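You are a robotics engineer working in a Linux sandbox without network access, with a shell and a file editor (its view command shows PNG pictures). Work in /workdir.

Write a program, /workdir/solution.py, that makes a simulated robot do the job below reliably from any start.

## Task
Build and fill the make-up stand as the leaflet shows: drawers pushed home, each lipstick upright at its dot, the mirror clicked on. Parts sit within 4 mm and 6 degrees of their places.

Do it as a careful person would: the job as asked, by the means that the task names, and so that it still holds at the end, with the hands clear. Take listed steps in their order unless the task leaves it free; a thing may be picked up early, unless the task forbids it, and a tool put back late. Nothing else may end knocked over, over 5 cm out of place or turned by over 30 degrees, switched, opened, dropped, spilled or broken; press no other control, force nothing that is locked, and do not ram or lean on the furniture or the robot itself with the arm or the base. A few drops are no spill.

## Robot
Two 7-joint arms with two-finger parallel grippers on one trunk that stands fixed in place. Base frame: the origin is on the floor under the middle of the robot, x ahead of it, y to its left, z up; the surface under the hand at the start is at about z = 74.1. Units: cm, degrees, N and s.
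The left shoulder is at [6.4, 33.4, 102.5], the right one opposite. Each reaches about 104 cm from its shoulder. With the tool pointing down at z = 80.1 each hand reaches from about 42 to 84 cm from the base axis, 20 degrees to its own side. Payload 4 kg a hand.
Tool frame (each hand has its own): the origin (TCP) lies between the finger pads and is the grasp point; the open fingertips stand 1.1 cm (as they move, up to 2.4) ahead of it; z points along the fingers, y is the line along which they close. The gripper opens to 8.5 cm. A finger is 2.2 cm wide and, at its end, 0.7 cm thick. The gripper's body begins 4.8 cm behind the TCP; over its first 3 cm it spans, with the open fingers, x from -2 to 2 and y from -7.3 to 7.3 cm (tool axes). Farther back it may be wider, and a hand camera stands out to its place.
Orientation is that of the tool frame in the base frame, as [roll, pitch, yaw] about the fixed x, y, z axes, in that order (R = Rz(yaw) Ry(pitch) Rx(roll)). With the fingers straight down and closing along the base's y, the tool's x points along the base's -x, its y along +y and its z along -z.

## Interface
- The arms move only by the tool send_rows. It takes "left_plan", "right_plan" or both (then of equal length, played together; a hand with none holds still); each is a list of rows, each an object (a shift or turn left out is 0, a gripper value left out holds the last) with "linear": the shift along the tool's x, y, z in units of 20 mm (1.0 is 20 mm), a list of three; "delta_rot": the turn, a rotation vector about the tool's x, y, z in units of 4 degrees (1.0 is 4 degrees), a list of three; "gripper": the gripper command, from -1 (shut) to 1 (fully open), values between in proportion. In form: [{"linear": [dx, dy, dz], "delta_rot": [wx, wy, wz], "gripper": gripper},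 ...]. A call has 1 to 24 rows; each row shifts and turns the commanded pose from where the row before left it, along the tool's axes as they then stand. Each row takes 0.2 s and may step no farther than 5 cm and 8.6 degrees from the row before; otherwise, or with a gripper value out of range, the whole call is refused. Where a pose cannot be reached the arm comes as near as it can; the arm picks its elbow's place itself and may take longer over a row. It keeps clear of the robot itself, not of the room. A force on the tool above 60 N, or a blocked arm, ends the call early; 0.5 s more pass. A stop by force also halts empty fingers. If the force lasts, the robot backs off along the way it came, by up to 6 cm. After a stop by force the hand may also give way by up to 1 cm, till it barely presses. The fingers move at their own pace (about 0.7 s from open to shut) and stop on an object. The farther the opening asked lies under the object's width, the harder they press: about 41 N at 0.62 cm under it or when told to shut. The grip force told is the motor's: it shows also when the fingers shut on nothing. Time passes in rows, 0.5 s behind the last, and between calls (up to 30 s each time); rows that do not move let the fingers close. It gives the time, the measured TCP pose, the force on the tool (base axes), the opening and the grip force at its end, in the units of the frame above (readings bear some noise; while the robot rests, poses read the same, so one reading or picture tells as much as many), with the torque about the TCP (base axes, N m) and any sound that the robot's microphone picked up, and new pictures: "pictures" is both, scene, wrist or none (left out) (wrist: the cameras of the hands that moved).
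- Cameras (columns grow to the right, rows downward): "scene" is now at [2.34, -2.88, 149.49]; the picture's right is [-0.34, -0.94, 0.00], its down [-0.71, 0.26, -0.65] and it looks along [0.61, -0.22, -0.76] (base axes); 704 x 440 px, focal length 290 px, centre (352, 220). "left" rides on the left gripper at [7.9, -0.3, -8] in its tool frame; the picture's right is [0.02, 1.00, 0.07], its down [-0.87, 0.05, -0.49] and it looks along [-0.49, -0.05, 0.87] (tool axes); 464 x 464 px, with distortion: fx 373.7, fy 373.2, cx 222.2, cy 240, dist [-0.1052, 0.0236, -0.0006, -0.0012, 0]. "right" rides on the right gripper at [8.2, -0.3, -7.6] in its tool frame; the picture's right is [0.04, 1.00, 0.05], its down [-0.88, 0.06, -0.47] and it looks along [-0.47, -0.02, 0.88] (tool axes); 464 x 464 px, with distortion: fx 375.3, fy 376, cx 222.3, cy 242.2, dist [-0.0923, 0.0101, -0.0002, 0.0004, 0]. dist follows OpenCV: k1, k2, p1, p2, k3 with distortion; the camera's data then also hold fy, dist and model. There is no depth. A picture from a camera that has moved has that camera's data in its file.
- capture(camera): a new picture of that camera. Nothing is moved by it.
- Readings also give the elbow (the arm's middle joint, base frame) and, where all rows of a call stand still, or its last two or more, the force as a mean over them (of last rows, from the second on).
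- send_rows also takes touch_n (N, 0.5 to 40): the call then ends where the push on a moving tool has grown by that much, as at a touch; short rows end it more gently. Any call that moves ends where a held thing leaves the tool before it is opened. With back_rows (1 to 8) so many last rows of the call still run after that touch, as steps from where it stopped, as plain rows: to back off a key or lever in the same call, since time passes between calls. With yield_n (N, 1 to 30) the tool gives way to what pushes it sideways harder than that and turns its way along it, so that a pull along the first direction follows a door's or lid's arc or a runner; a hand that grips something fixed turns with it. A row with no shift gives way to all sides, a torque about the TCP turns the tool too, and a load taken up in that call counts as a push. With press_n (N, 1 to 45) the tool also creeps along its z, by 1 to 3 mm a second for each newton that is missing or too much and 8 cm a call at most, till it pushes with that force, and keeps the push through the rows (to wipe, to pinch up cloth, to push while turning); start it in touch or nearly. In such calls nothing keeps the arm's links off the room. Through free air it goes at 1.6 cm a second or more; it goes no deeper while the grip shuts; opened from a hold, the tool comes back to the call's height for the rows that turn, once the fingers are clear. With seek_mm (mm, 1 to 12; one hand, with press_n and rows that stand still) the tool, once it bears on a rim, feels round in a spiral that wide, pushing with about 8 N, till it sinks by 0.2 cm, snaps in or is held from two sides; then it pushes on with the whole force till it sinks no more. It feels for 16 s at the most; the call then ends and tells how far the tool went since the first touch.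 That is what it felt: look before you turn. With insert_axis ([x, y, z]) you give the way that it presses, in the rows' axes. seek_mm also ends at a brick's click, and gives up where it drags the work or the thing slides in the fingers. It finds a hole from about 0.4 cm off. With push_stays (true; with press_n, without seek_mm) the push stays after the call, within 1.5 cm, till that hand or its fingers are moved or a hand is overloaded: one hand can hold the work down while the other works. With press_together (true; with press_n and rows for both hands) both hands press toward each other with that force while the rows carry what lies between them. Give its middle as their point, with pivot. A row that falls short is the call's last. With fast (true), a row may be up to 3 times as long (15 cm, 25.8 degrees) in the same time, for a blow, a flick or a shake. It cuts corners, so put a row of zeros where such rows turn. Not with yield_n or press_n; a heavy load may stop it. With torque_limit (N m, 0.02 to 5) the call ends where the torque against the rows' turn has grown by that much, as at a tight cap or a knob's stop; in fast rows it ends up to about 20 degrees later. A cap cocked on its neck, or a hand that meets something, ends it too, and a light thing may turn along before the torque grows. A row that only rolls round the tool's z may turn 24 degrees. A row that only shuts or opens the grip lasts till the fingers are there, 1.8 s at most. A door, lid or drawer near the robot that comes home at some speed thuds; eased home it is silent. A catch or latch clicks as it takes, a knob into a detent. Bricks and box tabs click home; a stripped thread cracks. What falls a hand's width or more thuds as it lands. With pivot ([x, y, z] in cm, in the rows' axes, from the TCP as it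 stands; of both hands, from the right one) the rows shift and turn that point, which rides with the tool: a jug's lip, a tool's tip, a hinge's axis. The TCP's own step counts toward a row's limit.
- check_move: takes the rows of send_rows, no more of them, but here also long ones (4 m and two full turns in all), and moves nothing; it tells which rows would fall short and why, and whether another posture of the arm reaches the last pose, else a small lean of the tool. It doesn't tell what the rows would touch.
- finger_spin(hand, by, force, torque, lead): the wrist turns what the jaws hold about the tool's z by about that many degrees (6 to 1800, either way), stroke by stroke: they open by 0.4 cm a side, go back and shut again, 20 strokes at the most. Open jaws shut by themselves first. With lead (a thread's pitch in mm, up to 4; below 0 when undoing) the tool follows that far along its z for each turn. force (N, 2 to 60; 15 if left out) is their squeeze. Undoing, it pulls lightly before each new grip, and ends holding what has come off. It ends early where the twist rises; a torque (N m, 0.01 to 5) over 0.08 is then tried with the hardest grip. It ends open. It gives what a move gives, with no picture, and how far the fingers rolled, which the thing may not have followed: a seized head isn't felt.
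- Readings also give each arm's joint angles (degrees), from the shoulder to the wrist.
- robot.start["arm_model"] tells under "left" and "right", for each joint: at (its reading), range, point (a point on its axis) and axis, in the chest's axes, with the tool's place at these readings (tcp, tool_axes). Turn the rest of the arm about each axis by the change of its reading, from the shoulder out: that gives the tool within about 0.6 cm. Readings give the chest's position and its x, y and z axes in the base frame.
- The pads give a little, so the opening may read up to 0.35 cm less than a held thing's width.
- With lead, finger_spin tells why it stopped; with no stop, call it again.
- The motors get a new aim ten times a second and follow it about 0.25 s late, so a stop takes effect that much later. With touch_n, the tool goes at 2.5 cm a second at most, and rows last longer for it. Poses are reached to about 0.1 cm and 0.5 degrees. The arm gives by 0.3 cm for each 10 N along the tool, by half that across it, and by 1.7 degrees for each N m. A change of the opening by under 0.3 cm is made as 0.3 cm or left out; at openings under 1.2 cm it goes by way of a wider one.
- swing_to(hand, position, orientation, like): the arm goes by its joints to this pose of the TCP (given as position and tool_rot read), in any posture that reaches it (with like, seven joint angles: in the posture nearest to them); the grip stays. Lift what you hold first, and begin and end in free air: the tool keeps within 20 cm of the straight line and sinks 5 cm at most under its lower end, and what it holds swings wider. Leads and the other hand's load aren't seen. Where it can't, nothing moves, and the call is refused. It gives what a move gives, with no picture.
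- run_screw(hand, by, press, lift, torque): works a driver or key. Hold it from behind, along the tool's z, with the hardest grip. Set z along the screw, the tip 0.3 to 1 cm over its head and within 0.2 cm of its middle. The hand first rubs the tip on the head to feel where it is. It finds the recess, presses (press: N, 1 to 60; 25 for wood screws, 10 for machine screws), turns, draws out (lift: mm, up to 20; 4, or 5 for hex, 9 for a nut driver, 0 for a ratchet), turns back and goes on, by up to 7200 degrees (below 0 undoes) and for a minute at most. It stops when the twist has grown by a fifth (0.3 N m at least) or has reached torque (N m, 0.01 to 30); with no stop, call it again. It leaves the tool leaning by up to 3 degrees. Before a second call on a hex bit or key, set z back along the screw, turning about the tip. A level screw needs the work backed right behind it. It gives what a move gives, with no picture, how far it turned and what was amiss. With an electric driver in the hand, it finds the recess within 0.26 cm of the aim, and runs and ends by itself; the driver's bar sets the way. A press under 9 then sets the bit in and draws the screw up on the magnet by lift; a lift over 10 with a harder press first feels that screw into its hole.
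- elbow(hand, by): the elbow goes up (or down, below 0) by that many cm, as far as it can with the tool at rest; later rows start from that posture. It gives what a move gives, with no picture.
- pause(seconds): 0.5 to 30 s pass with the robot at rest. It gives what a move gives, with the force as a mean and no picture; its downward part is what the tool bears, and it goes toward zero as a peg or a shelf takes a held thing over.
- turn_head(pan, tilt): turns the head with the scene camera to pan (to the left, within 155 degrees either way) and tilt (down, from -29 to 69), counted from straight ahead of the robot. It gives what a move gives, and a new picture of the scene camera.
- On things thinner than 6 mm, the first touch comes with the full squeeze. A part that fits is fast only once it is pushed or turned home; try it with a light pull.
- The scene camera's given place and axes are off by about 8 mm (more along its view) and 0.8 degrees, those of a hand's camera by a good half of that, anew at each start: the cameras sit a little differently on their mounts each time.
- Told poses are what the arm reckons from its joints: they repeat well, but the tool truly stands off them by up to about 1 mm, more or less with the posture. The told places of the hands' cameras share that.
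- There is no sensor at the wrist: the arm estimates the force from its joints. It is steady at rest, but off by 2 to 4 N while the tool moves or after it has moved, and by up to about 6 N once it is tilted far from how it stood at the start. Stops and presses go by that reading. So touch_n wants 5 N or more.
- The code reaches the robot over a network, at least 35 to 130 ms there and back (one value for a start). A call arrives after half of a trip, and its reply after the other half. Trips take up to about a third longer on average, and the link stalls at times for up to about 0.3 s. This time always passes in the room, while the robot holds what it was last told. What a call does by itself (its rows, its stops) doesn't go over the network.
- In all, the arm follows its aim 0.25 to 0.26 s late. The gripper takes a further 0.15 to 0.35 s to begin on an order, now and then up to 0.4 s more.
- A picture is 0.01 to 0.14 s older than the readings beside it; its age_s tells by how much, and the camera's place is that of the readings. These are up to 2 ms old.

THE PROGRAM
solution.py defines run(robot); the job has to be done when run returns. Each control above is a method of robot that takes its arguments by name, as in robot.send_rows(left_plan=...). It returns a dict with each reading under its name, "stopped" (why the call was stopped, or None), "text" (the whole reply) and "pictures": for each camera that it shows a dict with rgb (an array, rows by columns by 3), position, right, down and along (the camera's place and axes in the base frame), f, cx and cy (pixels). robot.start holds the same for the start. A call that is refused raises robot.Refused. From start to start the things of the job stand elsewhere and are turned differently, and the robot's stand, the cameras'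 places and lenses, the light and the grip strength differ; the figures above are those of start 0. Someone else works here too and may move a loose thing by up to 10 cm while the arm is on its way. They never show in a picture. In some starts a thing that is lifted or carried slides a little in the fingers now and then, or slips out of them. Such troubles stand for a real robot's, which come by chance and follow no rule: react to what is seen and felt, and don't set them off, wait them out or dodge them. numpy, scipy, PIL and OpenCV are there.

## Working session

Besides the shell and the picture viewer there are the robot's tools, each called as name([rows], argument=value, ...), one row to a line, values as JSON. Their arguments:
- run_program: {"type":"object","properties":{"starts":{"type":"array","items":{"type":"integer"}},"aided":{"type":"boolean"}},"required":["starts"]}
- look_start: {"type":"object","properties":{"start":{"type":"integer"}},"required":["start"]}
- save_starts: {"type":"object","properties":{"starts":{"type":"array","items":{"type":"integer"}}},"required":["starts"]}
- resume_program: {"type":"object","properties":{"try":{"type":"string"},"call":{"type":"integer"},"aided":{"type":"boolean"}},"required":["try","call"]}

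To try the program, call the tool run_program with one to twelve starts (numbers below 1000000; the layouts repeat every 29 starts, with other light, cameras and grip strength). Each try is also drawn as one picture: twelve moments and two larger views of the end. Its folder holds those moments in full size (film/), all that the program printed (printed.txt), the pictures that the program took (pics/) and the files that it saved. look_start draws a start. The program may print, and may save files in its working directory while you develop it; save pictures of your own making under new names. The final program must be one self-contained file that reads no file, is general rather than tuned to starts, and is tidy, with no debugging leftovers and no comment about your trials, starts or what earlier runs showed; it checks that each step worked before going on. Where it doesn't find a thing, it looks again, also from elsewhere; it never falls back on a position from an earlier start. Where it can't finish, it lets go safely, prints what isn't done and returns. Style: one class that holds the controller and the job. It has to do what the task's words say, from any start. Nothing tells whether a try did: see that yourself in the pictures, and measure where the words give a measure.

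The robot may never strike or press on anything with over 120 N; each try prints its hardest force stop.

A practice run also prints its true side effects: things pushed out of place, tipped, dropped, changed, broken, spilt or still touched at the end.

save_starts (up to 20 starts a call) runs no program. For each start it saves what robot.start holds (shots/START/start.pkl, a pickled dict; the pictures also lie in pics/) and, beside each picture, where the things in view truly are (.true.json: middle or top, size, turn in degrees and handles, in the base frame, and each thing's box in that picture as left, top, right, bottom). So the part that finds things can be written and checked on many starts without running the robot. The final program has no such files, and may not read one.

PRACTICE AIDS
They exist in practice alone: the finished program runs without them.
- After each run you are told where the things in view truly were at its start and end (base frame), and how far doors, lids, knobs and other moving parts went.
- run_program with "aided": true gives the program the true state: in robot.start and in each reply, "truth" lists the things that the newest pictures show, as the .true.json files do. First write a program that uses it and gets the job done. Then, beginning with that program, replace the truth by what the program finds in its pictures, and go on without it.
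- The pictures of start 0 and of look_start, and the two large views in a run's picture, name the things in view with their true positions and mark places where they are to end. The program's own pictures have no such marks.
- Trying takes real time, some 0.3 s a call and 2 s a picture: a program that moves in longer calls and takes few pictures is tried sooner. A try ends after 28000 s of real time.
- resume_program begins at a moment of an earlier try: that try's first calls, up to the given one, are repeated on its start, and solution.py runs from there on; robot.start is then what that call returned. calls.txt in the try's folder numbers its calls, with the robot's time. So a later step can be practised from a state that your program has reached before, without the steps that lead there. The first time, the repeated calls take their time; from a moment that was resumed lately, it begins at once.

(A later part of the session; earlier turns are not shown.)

```bash
cd /workdir && for r in 187 196; do echo == $r; ./mis.sh 074_start$r 6 7 | grep -v likeliest | head -44; done; cat src/m_job.py
```

```text
== 187
758 ELBOW right [-38 68 -50 79 -47 58 94] [-14 56 0 80 -83 87 108]
761 measure mirror 0.71 [0.02 0.01 -0.1 0.11 -0.08 -0.03] post 0.63 [-0.01 0 -0.01 0.22 0.18 -0.15] deck 0.76 [-0.06 0.02 0.04 -0.06 0.1 -0.09] [0.04 0.04 0.04 -0.05 0.04 -0.08]
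765 short mirror 0.09
773 press [0.22 -0.15 -0.08 -1.03 -0.97 -0.06] [-0.8, 3.7, 30.7] snap
778 measure mirror 0.67 [-0.13 -0.21 -0.07 2.39 -0.96 0.33] deck 0.77 [0 0.05 -0.01 0.04 0.07 -0.02] [0.05 0.05 0.04 -0.05 0.04 -0.06]
778 PLACED mirror [-0.16 -0.42 -0.1 2.13 -1.48 0.42]
778 MISHAP the mirror does not sit right carry_out
815 measure deck 0.78 [-0.01 0.07 -0.05 -0.08 -0.1 -0.05] [0 -0.04 -0.12 0.08 -0.01 -0.06] [0 -0.04 -0.12 0.08 -0.01 -0.06] [0.08 0 -0.05 -0.01 0.16 0.07]
822 measure deck 0.76 [0 -0.02 -0.05 -0.13 -0.03 -0.04] [0.01 -0.02 -0.06 0.02 0.01 0.09] [0 0.03 0.06 -0.03 0.03 0] [-0.01 0.03 0.06 -0.04 0.03 0.01]
822 FINAL upri 0.13 2 upri 0.08 1 upri 0.06 0 back 0.13 2 deck 0.11 0 draw 0.20 1 draw 0.16 1 onyx 0.06 2 cora 0.03 1 ruby 0.08 1 plum 0.03 1 coco 0.06 1 rose 0.10 1 shad 0.14 1 powd 0.04 0 
== 196
145 short upright 0.09
150 measure upright 0.64 [0 0 0.03 -0.03 0.02 -0.03] base 0.77 [0.05 0.01 0.03 0.04 0.04 0.01] [-0.01 0.02 -0.03 -0.04 0.05 -0.05]
154 measure upright 0.61 [0.05 -0.01 0 -0.09 0.1 0.13] base 0.81 [-0.03 -0.02 -0.01 -0.03 0.01 -0.02] [0 0.02 -0.01 -0.04 0.04 -0.02]
154 PLACED upright [0 0.07 0.02 0.14 -0.17 0.39]
154 CHOSEN upright left [0 0 5.2] 0 11.95 1.10 left [0 0 5.2] 0 0.51 3.20 meet None cost 12.45
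158 measure upright 0.77 [0.21 -0.11 0 0.06 0.05 1.66]
164 MISHAP the fingers met something on their way to the upright fetch>grasp
207 measure base 0.71 [0.01 -0.02 -0.01 0.04 0.09 0.06] [-0.04 -0.01 0.06 0.01 0 -0.01] [-0.02 0.01 -0.04 -0.04 0.04 -0.06] [0.01 0 0.01 0.01 -0.04 -0.03]
214 measure upright 0.61 [-0.02 0 -0.03 0.01 -0.04 0.04] [0.02 0.01 -0.01 -0.02 0.03 0]
214 CHOSEN upright left [-0.8 0 7.3] 0 12.43 7.30 left [-0.8 0 7.3] 0 11.46 7.30 meet None cost 23.89
219 measure upright 0.81 [-0.09 -0.09 -0.03 -0.04 0.19 0.29]
239 measure upright 0.65 [0 0 0 0.09 -0.01 -0.04] base 0.77 [0 0.06 0.07 0.03 0.08 -0.03] [0.04 -0.03 -0.02 0.01 -0.01 -0.02]
244 short upright -0.00
246 measure upright 0.65 [0 0 0 0.12 -0.02 -0.04] base 0.73 [0 -0.03 0.01 -0.02 -0.01 0] [0.03 0 -0.03 0 0.02 0.02]
--
361 measure drawer 0.83 [0.04 0.15 0.14 0.89 -0.08 -0.15] deck 0.77 [0.03 0.03 0.01 0 0.02 -0.03] [-0.04 -0.03 0.01 0.06 -0.04 0]
361 PLACED drawer [0.07 -4.93 0.13 0.15 0.02 -0.1]
376 measure drawer 0.76 [0.07 0.14 0.15 -0.38 -0.01 -0.68] deck 0.67 [0 -0.01 0.02 -0.02 0 -0.11] [0.03 -0.07 0.01 0.02 -0.02 -0.02]
376 PLACED drawer [0.06 0.13 0.14 -0.36 -0.01 -0.57]
376 CHOSEN drawer left [5.15 -3.5 4] 0 5.56 2.80 left [5.15 -3.5 4] 0 13.82 2.80 meet None cost 19.37
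381 measure drawer 0.83 [0 0 0 -0.05 0 0.01]
386 MISHAP the fingers did not close on the drawer fetch>grasp
424 measure deck 0.75 [0 -0.02 0.02 0.01 -0.02 -0.02] [0.01 -0.01 0 -0.03 -0.04 -0.04] [-0.02 -0.01 0 -0.06 -0.02 0] [-0.03 0.01 -0.04 -0.03 0.01 0.03]
424 still drawer 0.08 1338.92 [0.11 -0.2 0.15 -0.48 0.12 1.36]
431 measure drawer 0.07 [-0.72 -0.13 0.02 0.39 -0.83 -0.78] [-0.02 0.06 0.02 -0.09 -0.03 -0.01]
441 REFOUND drawer [82.24 9.23 73.51 -0.1 0.1 171]
441 CHOSEN drawer left [2.4 -5.8 4] 20 6.19 1.80 left [2.4 -5.8 4] 20 20.85 1.10 meet None cost 27.04
444 ELBOW left [29 58 35 59 -36 52 14] [14 55 0 58 3 47 -7]
--
703 measure shadow brush 0.65 [0.03 -0.01 0.04 -0.29 0.04 0] deck 0.66 [-0.03 0.01 -0.05 0.02 0.04 0.01] [0.03 -0.02 -0.02 0.03 -0.02 0.02]
706 short shadow brush -0.02
716 measure shadow brush 0.69 [-0.09 0.09 0.15 -0.04 0.48 0] deck 0.65 [-0.01 -0.01 0.02 0.01 0.01 -0.02] [0.01 -0.04 -0.05 -0.02 -0.03 -0.01]
716 PLACED shadow brush [-0.08 0.08 0.1 -0.5 0.19 0]
716 CHOSEN powder brush left [0 0 6] -40 4.46 3.60 left [0 0 6] -40 4.82 3.60 meet None cost 9.28
721 measure powder brush 0.37 [-0.02 -0.25 0 0.09 0.03 0]
721 MISHAP the powder brush is not where it was approach
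758 measure deck 0.70 [-0.01 -0.01 -0.02 -0.02 -0.03 0.05] [0.01 0 -0.02 -0.02 -0.02 -0.03] [-0.01 -0.02 -0.01 0.03 -0.01 0.04] [-0.02 -0.03 0 0 0 0.04]
758 CHOSEN powder brush right [0 0 6] 40 4.08 3.60 right [0 0 6] 40 5.45 3.60 meet None cost 9.53
763 measure powder brush 0.83 [-0.01 -0.03 0.02 0.07 0 0]
779 measure powder brush 0.78 [0.02 0 0 0.04 -0.04 0] deck 0.63 [0.03 -0.01 0.02 0.03 0.04 0.04] [0.02 -0.02 0 0.01 -0.03 0.01]
784 short powder brush 0.10
790 measure powder brush 0.81 [-0.02 0.01 0.17 -0.03 -0.26 0] deck 0.62 [-0.01 0 -0.02 0.01 0 0.03] [0.05 -0.03 0 -0.02 -0.02 -0.02]
790 PLACED powder brush [0 -0.02 0.09 0.03 -0.07 0]

    # ------------------------------------------------------------ the job

    def loose(self, name=None):
        return [item for item in excluding(self.things, self.stand) if name in (None, item.name) and not item.hand]

    def lay_out_places(self):
        """The places of all parts, each with its step in the leaflet and its pose on the part that carries it."""
        def add(step, name, host, *seat):
            seat = pose(np.array(seat) * self.scale)
            self.places.append(Record(step=step, name=name, host=host, seat=seat, on_base=host.on_base @ seat, part=None))
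            return self.places[-1]

        base = Record(part=self.base, on_base=pose())
        for x in SLOTS:
            add(2, 'upright', base, x, SLOT_Y, BASE_TOP - TAB)
        add(3, 'back panel', base, 0, GROOVE_Y, BASE_TOP - TAB)
        deck = add(4, 'deck', base, 0, SLOT_Y, BASE_TOP + STOREY)
        for x in BAYS:
            add(5, 'drawer', base, x, DRAWER_Y, BASE_TOP)
        for shade, x in zip(SHADES, HOLES):
            add(6, shade + ' lipstick', deck, x, HOLE_Y, HOLE_FLOOR)
        for name, xs in CUPS.items():
            for x in xs:
                add(7, name, deck, x, CUP_Y, DECK_TOP)
        add(9, 'mirror', add(8, 'post', deck, 0, CUP_Y, DECK_TOP), 0, 0, POST_TOP)

    def open_places(self):
        return [place for place in self.places if not place.part]

    def plan_delivery(self, places, parts):
        """The cheapest plan to fill one of the places with one of the parts, or None."""
        best = None
        for planner, place, part in itertools.product((self.plan_carry, self.plan_handover), places, parts):
            limit = best.cost if best else np.inf
            if part.name != place.name or planner == self.plan_handover and limit < HANDOVER + 8:
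                continue
            seat, points = seat_of(place), self.obstacles(self.stand + [part])
            ends, way_in, extra = [seat], [shift(z=rise) @ seat for rise in (.1, 2, 4)], lambda hold: 0.
            if place.name == 'drawer':
                ends = [seat @ shift(y=-out * self.scale) for out in RELEASES]
                way_in = [seat @ shift(0, y - DRAWN_OUT * self.scale, z) for y, z in ((0, .15), (3, .15), (12, .15), (0, 4))]

                def extra(hold):
                    cost = 2 * hold.place + self.strain(hold.hand, (way_in[0] @ hold.grip.frame)[None])[0]
                    return cost + self.fit_hand(part, way_in[0], hold.grip, points)[0] if cost < np.inf else cost

            plan = all(gap_to(part.shape, frame, points, 1) > .5 for frame in way_in) and planner(part, ends, extra, limit)
            if plan:
                best, part.place = plan, place
        return best

    def plan_step(self):
        """A plan to fill one of the places that come next in the leaflet, or else to make room for that.
        What has fallen on the stand goes first."""
        step = min(place.step for place in self.open_places())
        places = [place for place in self.open_places() if place.step == step]
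        floor_plan = [(item, points) for item, points in self.floor_plan() if item]
        strays = self.in_the_way(floor_plan, [self.base.pose], FOOTPRINT, .1)
        plan = self.plan_delivery(places, strays) or self.plan_delivery(places, self.loose())
        if plan:
            log_plan(plan, plan.part, 'CHOSEN')  #D
            return plan
        wanted = KDTree(np.vstack([points for item, points in floor_plan if item.name == places[0].name]))
        in_front = self.in_the_way(floor_plan, [self.base.pose] * (places[0].name == 'drawer'), FORECOURT, 1.)
        gaps = [(item, wanted.query(points)[0].min()) for item, points in floor_plan
                if self.movable(item) or item.name == 'back panel' and not item.stays]
        blockers = (list(filter(self.movable, strays + in_front)) or [item for item, gap in gaps if 0 < gap < 4]
                    or [item for item in self.loose(places[0].name) if not item.stays] or [item for item, gap in gaps if gap == 0])
        if not blockers:
            raise RuntimeError(f'no hand can bring the {places[0].name} to its place')
        return self.plan_aside(min(blockers, key=lambda item: item.shape.radius - self.fallen(item)))

    def read_dots(self):
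        """Gives each hole in the holder to the lipstick whose colour its dot has."""
        deck, places = self.landmark(), [place for place in self.places if place.name.endswith('lipstick')]
        dots = np.array([(x, DOT_Y, HOLDER_TOP) for x in HOLES]) * self.scale
        middles, spreads = np.array([COLOURS[shade] for shade in SHADES]).transpose(1, 0, 2)
        views = self.look_round(apply(deck.pose, dots.mean(0)), 30, 2)
        self.measure_at_stand(views, [], [])
        misfit = np.zeros((len(dots), len(SHADES)))
        for view in views:
            points = apply(deck.pose, dots)
            found = evened(sample(tones(view), project(view, camera_of(view), points)), Z)
            misfit += visible(view, points, self.things)[:, None] * norm((found[:, None] - middles) / spreads, axis=2)
        if not misfit.all():
            raise RuntimeError('the dots are not all in sight')
        for place, shade in zip(places, linear_sum_assignment(misfit)[1]):
            place.name = SHADES[shade] + ' lipstick'
        log('DOTS', [place.name[:4] for place in places], np.diag(misfit), (misfit + 99 * np.eye(6)).min(1))  #D
        self.dots_read = True

    def carry_out(self, plan):
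        part, hand = plan.part, plan.put.hand
        self.fetch(plan)
        if not part.place:
            return self.set_down(part, plan.put)
        misheld = apart(inverse(part.pose), part.grip.frame)[0] > 2
        if part.name != 'drawer' and (misheld or plan.failures):
            put = self.best_hold(part, self.present_holds(part, [seat_of(part.place)]), self.obstacles())
            if misheld and not put and self.lay_down(part):
                return None
            plan.put = put or plan.put
        self.heard = ''
        (self.slide_in if part.name == 'drawer' else self.insert)(part, plan.put)
        if part.name == 'mirror':
            self.click_on(part)
        self.let_go(hand, plan.put.opening)
        if part.name != 'drawer':
            self.look_over(part, hand)
            if not self.seated(part):
                raise RuntimeError(f'the {part.name} does not sit right')
        return self.put_in(part)

    def put_in(self, part):
        self.stand.append(part)
        part.place.part = part

    def open_drawers(self):
        return [part for part in self.stand if part.name == 'drawer' and not self.seated(part)]

    def advance(self):
        """Does the next piece of the work."""
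        if not any(map(self.held, SIDES)):
            self.plan = None
            if self.open_drawers():
                return self.push_home(self.open_drawers()[0])
            if self.landmark() is not self.base and not self.dots_read:
                return self.read_dots()
            self.way = (self.way or self.plan_stand()) if self.stand[-1].name == 'upright' else None
            rest = (self.way or [])[1:]
            blockers = list(filter(self.movable, self.in_the_way(self.floor_plan(), rest, FOOTPRINT, 1.3)))
            hold = rest and not blockers and self.plan_drag()
            if hold:
                return self.drag(hold)
            self.plan = self.plan_aside(blockers[0]) if blockers else self.plan_step()
            part = self.plan.part
            hold = part.name == 'deck' and part.place and self.plan.cost > HANDOVER and self.plan_pull(part, self.plan.cost - 8)
            if hold and not hold.blockers:
                return self.pull(part, hold)
            if hold:
                self.plan = self.plan_aside(hold.blockers[0], hold.way)
            if not self.approach(self.plan.part, self.plan.take):
                return None
        return self.carry_out(self.plan)

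    # ------------------------------------------------------------ mishaps

    def still_there(self, item, views, enough=SURE):
        """Whether a thing is about where it was, if need be by a closer look; brings its pose up to date."""
        before, upward = item.pose, abs(item.pose[2, :3])
        spread = self.spread(item, np.r_[.25 - .15 * upward, 1 + upward])
        result = fit(item, views, spread, self.things)
        log('still', item.name, result.support, result.amount, difference(before, item.pose))  #D
        if result.support > enough + .1 and result.amount > 15:
            return True
        item.pose = before
        views = self.look_round(apply(before, item.shape.centre), 22 + item.shape.radius, 2)
        if item.name in PANELS:  # it may have come to lean either way
            lengthwise = np.eye(3)[np.argmax(item.shape.high[:2])]
            self.best_guess(views, item, [before @ turn(lengthwise, angle) for angle in (0, -4, 4, -8, 8, -12, 12)], spread)
        if self.measure(views, [item], [spread])[0] > enough:
            return True
        item.pose = before
        return support(sightings(views, [item], self.things))[1] < 15

    def take_out(self, item):
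        """Notes that a thing has no place in the stand."""
        self.stand = excluding(self.stand, [item])
        for place in self.places:
            place.part = None if place.part is item else place.part

    def lose(self, item):
        item.pose, item.hand = self.where(item), None
        self.take_out(item)
        self.things = excluding(self.things, [item])
        self.lost.append(item)

    def inspect_stand(self, views):
        """Checks that the stand is where it was, and that each part on top or in front sits in its place."""
        landmark = self.landmark()
        before, parts = landmark.pose, list(itertools.takewhile(lambda part: part is not landmark, self.stand[::-1]))
        close = self.look_round(before[:3, 3] + 3 * Z, 36, 4)
        views += close
        after = landmark.pose if self.still_there(landmark, close) else None
        if after is None:
            known, self.things = self.things, excluding(self.things, self.stand)
            try:
                after = self.find(landmark.name, views, before[:3, 3], [(shift(z=before[2, 3] - self.height), 0.)], .28).pose
            finally:
                self.things = known
        landmark.pose = before
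        self.shift_stand(after @ inverse(before))
        self.measure_at_stand(close, [], [])
        covered = any(deck.pose[2, 3] > self.height + STOREY for deck in self.loose('deck'))
        for part in () if covered else parts:
            if part.name == 'post' and self.places[-1].part:  # the mirror on it tells more
                continue
            if not self.still_there(part, close, SURE - .12 * (part.name == 'drawer')):  # little more than its knob shows
                self.lose(part)
            elif not self.seated(part) and part.name not in ('drawer', 'mirror'):
                log('UNSEATED', part.name, self.misplacement(part))  #D
                self.take_out(part)

    def find_again(self, item, views):
        """Finds a thing that has gone from where it was, be it standing, leaning, lying or fallen into its seat."""
        kind, near = self.kinds[item.name], np.r_[apply(item.pose, item.shape.centre)[:2], self.height + 2]
        close = self.look_round(near, 32, 3)
        views += close
        if self.awaited(item) and apart(item.pose, seat_of(item.place))[0] < 13:
            outs = range(13 if item.name == 'drawer' else 1)
            self.best_guess(close, item, [seat_of(item.place) @ shift(y=-out) for out in outs], 2 * IN_STAND)
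            if self.measure(close, [item], [IN_STAND])[0] > SURE + .05:
                return self.things.append(item)
        stances = [(kind.stance, kind.sunk)] + [(resting(kind.shape, fall), 0.) for fall in kind.falls]
        perches = [(shift(z=z * self.scale) @ stance, 0.) for stance, _ in stances[1:] for z in LEDGES
                   if abs(stance[2, :2]).max() > .99 or z in LEDGES[1:3]]
        found = self.find(item.name, views, near, stances, perches=perches, height_doubt=.4, tilt_doubt=6)
        found.pose[2, 3] += max(self.height - apply(found.pose, kind.shape.corners)[..., 2].min(), 0)
        if item.name in PANELS and apply(found.pose, kind.shape.corners)[..., 2].max() < self.height + 1.8:
            self.flatten(found, views)
        log('REFOUND', found.name, found.pose)  #D
        log_fit(self, 'refound', views[-3:], [found])  #D

    def flatten(self, panel, views):
        """Takes a lying panel for flat on the table unless the views speak against that; its two faces are easily mixed up."""
        axes = panel.pose[:3, :3]
        level = resting(panel.shape, aligning(axes @ np.round(axes[2]), Z) @ pose(axes=axes))
        flat, upward = shift(*apply(panel.pose, panel.shape.centre)[:2], self.height) @ level, abs(level[2, :3])
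        self.best_guess(views, panel, [flat, panel.pose], np.r_[.3 - .28 * upward, .1 + 2 * upward])

    def fallen(self, item):
        return item.pose[2, 2] < .95 or item.pose[2, 3] > self.height + 1.3

    def awaited(self, item):
        """Whether the place that a thing was last meant for is ready and free."""
        return item.place and item.place.host.part and not item.place.part

    def take_stock(self):
        """Looks at the whole table again after a mishap, and finds what has fallen or has been moved."""
        for item in self.held('left') + self.held('right'):
            self.play({item.hand: [self.aims[item.hand]] * 5}, 0)
            if self.opening(item.hand) < .06:
                self.lose(item)
            elif item.name != 'drawer' and self.room(item.hand, self.aims[item.hand], self.obstacles()) < .2:  # still in a seat
                self.move(item.hand, shift(z=4) @ self.aims[item.hand], step=.4, touch_n=20)
        for item in self.loose():
            push = item.stays and self.fallen(item) and self.plan_nudge(item)
            if push:
                item.stays = False
                self.nudge(*push)
        self.park_both()
        views = self.sweep()
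        self.inspect_stand(views)
        for item in self.loose():
            if item.name != 'leaflet' and not self.still_there(item, views):
                self.lose(item)
        while self.lost:
            self.find_again(self.lost[0], views)
            self.lost.pop(0)
        for item in filter(self.awaited, self.loose()):
            in_bay = item.name == 'drawer' and (abs(self.misplacement(item)) < [1, 12.5, 1, 12, 5, 8]).all()
            if in_bay or self.seated(item) and (item.name != 'mirror' or self.clicked()):
                self.put_in(item)
        if self.way and len(self.way) > 1:
            self.way = None
        for item in self.held('left') + self.held('right'):
            if self.plan.failures > 2 or item.place and item.place.step > self.open_places()[0].step:
                self.lay_down(item)

    def lay_down(self, item):
        """Puts a held thing on a free spot of the table: standing, or else lying, or else tilted as it is.
        Tells whether there was such a spot."""
        tilted = inverse(levelled(self.where(item), 0)) @ self.where(item)
        for fall in self.rests(item) + [tilted]:
            spots, costs = self.free_spots(item, fall)
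            put = self.best_hold(item, self.present_holds(item, spots), self.obstacles(), 70, lambda hold: costs[hold.place])
            if put:
                self.set_down(item, put)
                if fall is tilted:
                    raise RuntimeError(f'the {item.name} may have toppled')
                return True
        return False

    def put_anywhere(self, item):
        """Takes a held thing over the table and lets it go where it first bears on something."""
        hand, inland = item.hand, self.margins > min(item.shape.radius, self.margins.max() - 1)
        ways = GRID[inland] - self.where(item)[:2, 3]
        self.travel(hand, shift(*min(ways, key=norm)) @ self.aims[hand])
        self.move(hand, shift(z=self.height + 3 - self.aims[hand][2, 3]) @ self.aims[hand], step=.5, touch_n=7)
        self.let_go(hand, self.opening(hand) + 2)

    def withdraw(self):
        """Puts down what the hands hold, and takes the arms out of the way."""
        for put_down in (self.lay_down, self.put_anywhere):
            for item in self.held('left') + self.held('right'):
                with contextlib.suppress(*self.troubles):
                    put_down(item)
            with contextlib.suppress(*self.troubles):
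                self.park_both()

    def work(self):
        """Goes on with the job from wherever it stands."""
        if not self.stand:
            self.survey()
            self.size_grips()
            self.stand = [self.base]
            self.lay_out_places()
        for _ in range(3 * len(self.places)):
            if self.open_places() or self.open_drawers():
                log_point(self, len(self.stand))  #D
                self.advance()
        log_point(self, 'end')  #D
        self.plan = None
        self.inspect_stand([])
        log('FINAL', *[w for part in self.stand[1:] for w in (part.name[:4], round(norm(self.misplacement(part)[:3]), 2), round(norm(self.misplacement(part)[3:])))])  #D
        if self.open_places() or self.open_drawers():
            raise RuntimeError('a part is not in its place')

    def run(self):
        checked, mishaps = False, []  # for each mishap, how many parts were in place
        while not checked and mishaps.count(len(self.stand)) < ATTEMPTS and len(mishaps) < 5 * ATTEMPTS:
            try:
                if mishaps and self.stand:
                    self.take_stock()
                self.work()
                checked = True
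            except self.troubles as trouble:
                print(f'Mishap: {trouble}.')
                log('MISHAP', trouble, '>'.join(f.name for f in traceback.extract_tb(trouble.__traceback__)[1:])); log_point(self, 'mishap')  #D
                mishaps.append(len(self.stand))
                if self.plan:
                    self.plan.take.grip.cost += 4
                    self.plan.failures += 1
        self.withdraw()
        undone = [item.name for item in self.open_drawers() + self.open_places()] if self.stand else ['the whole stand']
        undone = undone[:1] + [f'{len(undone) - 1} more'] * (len(undone) > 1)  #D
        print('The stand is built and filled.' if checked else f'Not done: {", ".join(undone) or "the last check"}.')
```

```bash
cd /workdir && cat src/j_put.py src/h_hold.py
```

```text
    # ------------------------------------------------------------ taking and putting

    def approach(self, part, hold):
        """Brings a hand before a part and takes a close look; tells whether the part lies about as the hold supposes."""
        def poise():
            self.set_opening(hand, hold.opening)
            self.travel(hand, goal @ shift(z=-STAND_OFF), [goal, shift(z=8) @ goal])
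            return [self.picture(hand)]

        def from_all_sides():
            from_aside = self.look_round(apply(before, part.shape.centre), 25 + part.shape.radius, 3)
            return poise() + from_aside

        hand, before = hold.hand, part.pose
        goal, upward = self.where(part) @ hold.turned @ hold.grip.frame, abs(self.where(part)[2, :3])
        spread = np.r_[.25, .25, .25, 2, 2, 2] if part.hand else np.r_[.2 - .16 * upward, .3 + 2 * upward]
        views = poise()
        if part.name == 'post' and not part.hand and upward[2] > .9:  # from afar, it doesn't show how it is turned
            self.best_guess(views, part, [before @ turn(Z, wrapped(angle, 90)) for angle in range(0, 90, 9)], spread)
        elif part.shape.radius > 6 and not part.sunk and not excluding([part], self.loose()):  # shifted lengthwise, it looks alike
            guesses = [before] + [before @ pose(axis * way) for axis in np.eye(3)[upward < .1] for way in np.arange(-10.5, 11)]
            self.best_guess(views, part, guesses, spread)
            if apart(before, part.pose)[0] > .8:
                views = from_all_sides()
                self.best_guess(views, part, guesses, spread)
        elif part.sunk and support(sightings(views, [part], self.things))[1] < 15:  # a brush's head may hide its handle
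            views = from_all_sides()
        if self.measure(views, [part], [spread])[0] < SURE - .1 * (self.kinds[part.name].symmetry > 2):
            part.pose = before
            raise RuntimeError(f'the {part.name} is not where it was')
        distance, angle = apart(before, part.pose)
        return distance < .8 and angle < 8

    def grasp(self, part, hold):
        """Closes a hand on the part that it has approached."""
        hand, frame, width = hold.hand, hold.grip.frame, hold.grip.width
        part.pose = part.pose @ hold.turned
        goal = self.where(part) @ frame
        lead = self.steer(hand, goal @ shift(z=-4.2), 2 * Z, (hold.opening - width) / 7)
        if self.move(hand, goal @ lead, touch_n=9) and apart(self.tool(hand), goal)[0] > .5:
            self.move(hand, goal @ shift(z=-STAND_OFF))
            raise RuntimeError(f'the fingers met something on their way to the {part.name}')
        if width > 4.4:  # a panel's edges offer little hold, so the fingers feel their way down beside them
            self.set_opening(hand, width + .5)
            self.move(hand, goal @ lead @ shift(z=.6), step=.08, touch_n=5)
        for opening in (width - 1, 0) if width > 4.4 else (0,):
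            self.set_opening(hand, opening)
            if abs(self.opening(hand) + .1 - width) > .35 or self.opening(hand) < .06:
                self.let_go(hand, max(hold.opening, self.opening(hand) + 1))
                raise RuntimeError(f'the fingers did not close on the {part.name}')
        sliding = difference(frame, inverse(self.where(part)) @ self.tool(hand)) * [1, 0, 1, 0, 1, 0]
        part.pose, part.hand, part.grip = inverse(nudged(frame, sliding)), hand, hold.grip

    def lift(self, part):
        """Lifts a grasped part. So that nothing comes along, it is first righted if it leans in its seat, and in a holder it
        is twisted to and fro. At full stretch the arm may be too weak for it; then it is drawn nearer until it rises."""
        hand, start, foot = part.hand, self.aims[part.hand], pose(self.where(part)[:3, 3])
        if self.awaited(part) and apart(foot, seat_of(part.place))[0] < .7 and self.where(part)[2, 2] > .95:
            start = foot @ aligning(self.where(part)[:3, 2], Z) @ inverse(foot) @ start
            self.move(hand, start, step=.1, touch_n=15)
        twists = [foot @ shift(z=rise) @ turn(Z, 4 * np.sin(21 * rise)) @ inverse(foot) @ start
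                  for rise in np.arange(0, 1.15 * part.sunk + .01, .05)]
        top, nearer = shift(z=part.sunk + 3) @ start, pose(1.5 * unit((shoulder(hand) - start[:3, 3]) * [1, 1, 0]))
        self.play({hand: twists + straight([twists[-1], top], .5)}, touch_n=40)
        part.sunk = 0.
        for _ in range(8):
            if self.tool(hand)[2, 3] < top[2, 3] - .6 and self.room(hand, nearer @ top, self.obstacles()) > .5:
                top = nearer @ top
                self.move(hand, top, step=.5, touch_n=40)
        log_drop(self, part)  #D
        self.check_held(part)

    def fetch(self, plan):
        """Gets a part into the hand that is to put it down."""
        part, hand = plan.part, plan.take.hand
        if not part.hand:
            self.grasp(part, plan.take)
            self.lift(part)
        if part.hand != plan.put.hand:
            self.check_sag(part)
            self.travel(hand, plan.meeting.offered @ inverse(part.pose))
            self.check_held(part)
            self.measure_in_hand(self.both_views(hand, part), part)
            self.approach(part, plan.meeting)
            self.grasp(part, plan.meeting)
            self.let_go(hand, plan.take.grip.width + 1.2)
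            self.check_held(part)
        self.check_sag(part)
        if hand != part.hand:
            self.park(hand)

    def check_sag(self, part):
        if part.name == 'deck':
            self.measure_in_hand([self.picture(part.hand)], part)

    def measure_in_hand(self, views, part, measure=None):
        """Measures a held part, which may have slid down between the pads, and tells whether it was made out.
        If that is in doubt, it may have swung there, or have been moved before the fingers closed."""
        measure = measure or (lambda: self.measure(views, [part], [self.in_hand_spread(part)]))
        before, gripped, pivot = part.pose, inverse(part.grip.frame), pose(part.grip.point * self.scale)
        down = unit(self.tool(part.hand)[2, :3] * [-1, 0, -1])
        slid = [pose(way * down) @ gripped for way in np.arange(0, 4.1, .8)]
        swung = [before @ pivot @ turn(part.grip.closing, angle) @ inverse(pivot)
                 for angle in range(-84, 85, 7) if abs(angle) < 40 or part.name == 'deck']
        moved = [pose(way * np.cross(down, Y)) @ gripped for way in np.arange(-8, 8.1, .8) if abs(way) < part.shape.high[:2].max()]
        trials = [(SURE, before)]
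        for guesses in (slid + swung * (part.name == 'deck'), swung + moved):
            if trials[-1][0] < SURE + .1:
                self.best_guess(views, part, [before] + guesses, self.in_hand_spread(part))
                trials.append((measure()[0], part.pose))
        share, part.pose = max(trials, key=first_of)
        return share > SURE

    def check_held(self, part):
        if self.opening(part.hand) < .06:
            raise RuntimeError(f'the {part.name} has slipped out of the fingers')

    def let_go(self, hand, opening):
        self.set_opening(hand, opening)
        for part in self.held(hand):
            part.pose, part.hand = self.where(part), None
        self.move(hand, self.aims[hand] @ shift(z=-STAND_OFF), step=1.2)

    def steer(self, hand, goal, tip, tolerance=.05):
        """Moves to a pose and takes out the arm's lag until a point on the tool is in place; returns the aim's lead."""
        start, lead = self.aims[hand], pose()
        for _ in range(4):
            if self.move(hand, goal @ lead, step=.7, touch_n=20):
                self.move(hand, start)
                raise RuntimeError(f'the {hand} hand met something')
            miss = difference(self.tool(hand), goal)
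            if norm((apply(goal, tip) - apply(self.tool(hand), tip)) * [1, 1, .5]) < tolerance and norm(miss[3:]) < 7 * tolerance:
                break
            lead = nudged(lead, .7 * miss)
        return lead

    def lower(self, part, end, depth, force=14):
        """Lowers a held part into a seat of that depth; returns how far it stops short."""
        hand, goal = part.hand, end @ inverse(part.pose)
        lead = self.steer(hand, shift(z=depth + .3) @ goal, part.pose[:3, 3])
        self.move(hand, shift(z=-.06) @ goal @ lead, step=.22, touch_n=force)
        return self.where(part)[2, 3] - end[2, 3]

    def in_hand_spread(self, part, doubt=1):
        """How far a part may have slid and turned between the pads."""
        closing = part.grip.closing
        return np.r_[.06 + .35 * doubt * (1 - closing), .6 + 3 * doubt * closing]

    def sight(self, part, doubt):
        """Measures a held part against the stand, and the mirror also against its post; tells whether it was made out."""
        self.check_held(part)
        items, spreads, views = [part], [self.in_hand_spread(part, doubt)], self.both_views(part.hand, part, (99, 99, 3.5))
        if part.name == 'mirror':
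            items, spreads = items + [part.place.host.part], spreads + [[.08, .08, .05, 1, 1, 1.5]]
        return self.measure_in_hand(views, part, lambda: self.measure_at_stand(views, items, spreads, doubt))

    def insert(self, part, put):
        """Lowers a held part into its seat in the stand. One that has swung in the fingers is righted and measured anew first."""
        def poise():
            goal = seat_of(part.place) @ put.turned @ inverse(part.pose)
            self.travel(hand, hover @ goal, [goal, goal @ shift(z=-STAND_OFF)])

        hand, depth = part.hand, self.kinds[part.name].depth * self.scale
        above = depth + HOVER + .09 * part.shape.high[:2].max()
        hover = pose(above * Z + .9 * (part.name == 'back panel') * self.base.pose[:3, 1])
        poise()
        for doubt in (1, 2, 3, 2, 1):
            before = part.pose
            if not self.sight(part, doubt):
                continue
            if apart(before, part.pose)[1] > 3.5:
                gap = self.clearance(part.shape, [self.where(part)], self.obstacles(), 1)
                log('SWUNG', part.name, difference(before, part.pose), gap)  #D
                poise()
                if gap < .3:
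                    raise RuntimeError(f'the {part.name} may have brushed the stand')
                continue
            end = seat_of(part.place) @ put.turned
            caught = self.lower(part, end, depth) > .3
            if caught:
                self.play({hand: [self.aims[hand]] * 2}, press_n=12, seek_mm=4, insert_axis=(-self.aims[hand][2, :3]).tolist())
            self.check_held(part)
            short = self.where(part)[2, 3] - end[2, 3]
            log('short', part.name, short)  #D
            if short < .3 and (depth > TAB * self.scale or not self.sight(part, 1 + caught) or self.seated(part)):
                return
            self.move(hand, shift(z=above - short) @ self.aims[hand], step=.8)
            self.aims[hand] = self.tool(hand)
        raise RuntimeError(f'the {part.name} does not go in')

    def clicked(self):
        return 'snap' in self.heard or 'click' in self.heard

    def click_on(self, mirror):
        """Presses the held mirror straight down on its pin, harder and harder, until it is heard to click."""
        hand, start, pressed = mirror.hand, self.tool(mirror.hand), np.zeros(3)
        while not self.clicked() and self.state[hand + '_wrist_force'][2] < 45 and pressed[2] > -7:
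            step = (start - self.tool(hand))[:3, 3] * [1, 1, 0] - .35 * Z
            self.move(hand, pose(step) @ self.aims[hand], step=.2)
            pressed += step
        log('press', difference(seat_of(mirror.place), self.where(mirror)), self.state[hand + '_wrist_force'], self.heard)  #D
        sunk = start[2, 3] - self.tool(hand)[2, 3]
        self.move(hand, pose((3 * (not self.clicked()) - sunk) * Z - pressed) @ self.aims[hand], step=.4)
        if not self.clicked():
            raise RuntimeError('the mirror does not click')

    def slide_in(self, drawer, put):
        """Rests the rear of a held drawer on the base and leads it into its bay, one corner after the other, and on as far
        as the hand has room."""
        hand, last, rear = drawer.hand, RELEASES[put.place], shift(y=drawer.shape.high[1])

        def tool_at(out, aside=0., yaw=0., rise=0.):
            slant = rear @ turn(Z, yaw) @ turn(X, -.8) @ inverse(rear)
            return seat_of(drawer.place) @ shift(aside, -out * self.scale, rise) @ slant @ inverse(drawer.pose)

        self.travel(hand, tool_at(DRAWN_OUT, rise=.6), [tool_at(last)])
        for doubt, side in ((1, 1), (2, -1), (3, 1), (2, -1)):
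            if not self.sight(drawer, doubt):
                continue
            self.move(hand, tool_at(ON_LEDGE, rise=.5), step=.5, touch_n=7)
            lead = self.steer(hand, tool_at(ON_LEDGE), (drawer.pose @ rear)[:3, 3], .1)
            entry = (AT_MOUTH + .8, -.3, 5), (AT_MOUTH, -.3, 5), (AT_MOUTH, .3, 5), (AT_MOUTH - .5, .3, 0), (AT_MOUTH - 1, 0, 0)
            self.move(hand, *[tool_at(out, side * aside, side * yaw) @ lead for out, aside, yaw in entry], step=.25, touch_n=15)
            with contextlib.suppress(RuntimeError):
                if self.sight(drawer, 3) and self.misplacement(drawer)[1] > (.4 - AT_MOUTH) * self.scale:
                    self.move(hand, tool_at(last) @ lead, step=.5, touch_n=10)
                    log('slid', difference(seat_of(drawer.place), self.where(drawer)))  #D
                    if self.misplacement(drawer)[1] > -RELEASES[-1] - .7:
                        return
            log('CAUGHT', difference(seat_of(drawer.place), self.where(drawer)))  #D
            self.move(hand, tool_at(ON_LEDGE) @ lead, tool_at(DRAWN_OUT, rise=.6), step=.5, touch_n=15)
        raise RuntimeError('the drawer does not go in')

    def plan_push(self, drawer):
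        """The hand and the pose of its shut fingers, in the drawer's frame, with which to push on the knob."""
        points, options = self.obstacles([drawer]), []
        ends = np.array([seat_of(drawer.place), drawer.pose @ shift(y=-1.5), drawer.pose @ shift(0, -1.5, 4)])
        for push in self.pushes:
            free = self.clearance(hand_shape(0.), ends @ push.frame, points, 1.5)
            options += [(2 * self.strain(hand, ends @ push.frame).max() + push.cost + 2.5 / free, hand, push.frame)
                        for hand in SIDES if free > .25]
        cost, hand, frame = min(options, key=first_of, default=(np.inf, None, None))
        if cost == np.inf:
            raise RuntimeError('no hand reaches the knob')
        return hand, frame

    def push_home(self, drawer):
        """Pushes on a drawer's knob with shut fingers until the drawer meets the back panel."""
        def poise(*later):
            self.set_opening(hand, 0)
            self.travel(hand, drawer.pose @ shift(0, -1.5, 4) @ frame, later)

        hand, frame = self.plan_push(drawer)
        poise(seat_of(drawer.place) @ frame)
        self.look_over(drawer, hand)
        poise()
        if not self.move(hand, drawer.pose @ shift(y=-1.2) @ frame, touch_n=9):
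            home = seat_of(drawer.place)
            self.move(hand, home @ shift(y=.12) @ frame, step=.35, touch_n=7)
            drawer.pose = home @ shift(y=min(difference(home, self.tool(hand) @ inverse(frame))[1], 0))
            self.move(hand, drawer.pose @ shift(y=-1.5) @ frame, step=.7)
        self.move(hand, shift(z=6) @ self.aims[hand])
        self.look_over(drawer, hand)
        if not self.seated(drawer):
            raise RuntimeError('the drawer is not home')

    def look_over(self, part, hand):
        """Measures a part that has been let go in the stand."""
        views = self.both_views(hand, part, (99, -5 if part.name == 'drawer' else 99, 99))
        if self.measure_at_stand(views, [part], [IN_STAND])[0] < SURE:
            raise RuntimeError(f'the {part.name} is not in its place')
        log('PLACED', part.name, self.misplacement(part))  #D

    def misplacement(self, part):
        """The step from where a part's middle belongs to where it is."""
        seat, middle = seat_of(part.place), pose(part.shape.centre)
        nearest = min(self.where(part) @ self.kinds[part.name].turns, key=lambda frame: apart(frame, seat)[1])
        return self.spread(part, difference(seat @ middle, nearest @ middle))

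    def seated(self, part):
        step, headroom = self.misplacement(part), .3 * (part.name == 'drawer')
        return norm(np.r_[step[:2], max(step[2] - headroom, 0)]) < .36 and step[2] > -.6 and norm(step[3:]) < 5

    # ------------------------------------------------------------ measuring

    def measure(self, views, items, spreads, riders=()):
        """Fits things to close views, as the first view's arm reckons, and returns the support of each.
        The riders are fixed to the last thing, and help to place it if it is the base.
        As the arms may disagree widely, it is also tried to line up the views on the stand first."""
        def edges_of(item, among=views):
            set_poses(riders, [carrier.pose @ seat for seat in seats])
            helpers = sightings(among, riders if item is self.base else (), self.things)
            return sightings(among, [item], self.things) + [riding(seen, item) for seen in helpers]

        carrier, trials = items[-1], []
        seats = [inverse(carrier.pose) @ rider.pose for rider in riders]
        free = [(item, self.spread(item, spread), item.pose) for item, spread in zip(items, spreads)]
        errors = [(view.error, ARM_ERROR, pose()) for view in views[1:]]
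        records = [record for record, _, _ in free + errors] + list(riders)
        before = [record.pose for record in records]
        for lined_up in (False, True) if errors and carrier is self.landmark() else (False,):
            set_poses(records, before)
            if lined_up:
                search(edges_of(carrier, views[:1]), carrier, spreads[-1])
                for view in views[1:]:
                    search(edges_of(carrier, [view]), view.error, 2 * ARM_ERROR, camera_leverage)
            for item, spread, _ in free:
                search(edges_of(item), item, spread)
            for tolerances in ((3, 2, 1.5)[lined_up:], (1.2, 1, .8, .8)):
                adjust(sum(map(edges_of, items), []), free + errors, tolerances)
            shares = [support(edges_of(item))[0] for item in items]
            trials.append((sum(shares) - .02 * lined_up, shares, [record.pose for record in records]))
        _, shares, after = max(trials, key=first_of)
        set_poses(records, after)
        log('measure', *[w for (i, _, p), s in zip(free, shares) for w in (i.name, s, difference(p, i.pose))], *[difference(pose(), v.error.pose) for v in views[1:]])  #D
        log_fit(self, items[0].name.split()[0], views, items)  #D
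        return shares

    def best_guess(self, views, item, guesses, spread):
        """Puts a thing at the guess that the views bear out best. The first has the benefit of the doubt, and a held thing
        cannot gain by slipping out of sight."""
        trials, others, expected = [], excluding(self.things, [item]), 1.
        for guess in guesses:
            item.pose = guess
            if not trials or not self.overlaps(item, others):
                result = fit(item, views, self.spread(item, spread), others)
                expected += result.amount * bool(item.hand and not trials)
                weight = result.amount / (result.amount + 8) * min(result.amount / expected, 1) ** .5
                trials.append((result.support * weight + .04 * (not trials), item.pose))
        item.pose = max(trials, key=first_of)[1]

    def landmark(self):
        """The part by which the whole stand is placed: the deck once it is on, else the base."""
        return [part for part in self.stand if part.name in ('base', 'deck')][-1]

    def measure_at_stand(self, views, items, spreads, doubt=1):
        """Measures things together with the stand, and returns the support of each."""
        landmark, before = self.landmark(), [part.pose for part in self.stand + items]
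        riders, spread = excluding(self.stand, items + [landmark]), [.2 * doubt, .2 * doubt, .05, .1, .1, .8 * doubt]
        *shares, share = self.measure(views, items + [landmark], spreads + [spread], riders)
        if share < SURE - .05:
            set_poses(self.stand + items, before)
            raise RuntimeError('the stand is not where it was')
        for panel in riders if landmark is self.base and self.plan and not self.plan.failures else ():
            result = fit(Record(**vars(panel)), views, [.05, .05, .05, 1, 1, .5], excluding(self.things, [panel]))
            if result.support < .33 and result.amount > 20:
                raise RuntimeError(f'the {panel.name} may have left its slot')
        return shares

    def shift_stand(self, change):
        for part in self.stand:
            part.pose = change @ part.pose

    def both_views(self, hand, part, up_to=(99, 99, 99)):
        """A picture of a part, up to these limits, by the hand that works on it, and one from the side by the other hand."""
        tool = self.tool(hand)
        points = apply(self.where(part), spread_out(part.shape.skin[(part.shape.skin < up_to).all(1)], 60))
        own_ray = unit(points.mean(0) - (tool @ self.mounts[hand].told)[:3, 3])
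        across = (self.where(part) if part.name == 'drawer' else tool)[:3, 1]

        def dislike(rays):
            return 14 * (1 - abs(rays @ across)) + 20 * (rays @ own_ray) ** 2

        views = [self.picture(hand)] + self.look_at(points, 20 + part.shape.radius, dislike, [OTHER[hand]])
        if not self.held(hand) and support(sightings(views, [part], self.things))[1] < 4 * part.shape.radius:
            log('SECOND LOOK', support(sightings(views, [part], self.things))[1])  #D
            views += self.look_at(points, 20 + part.shape.radius, lambda rays: 0, [hand])
        return views
```

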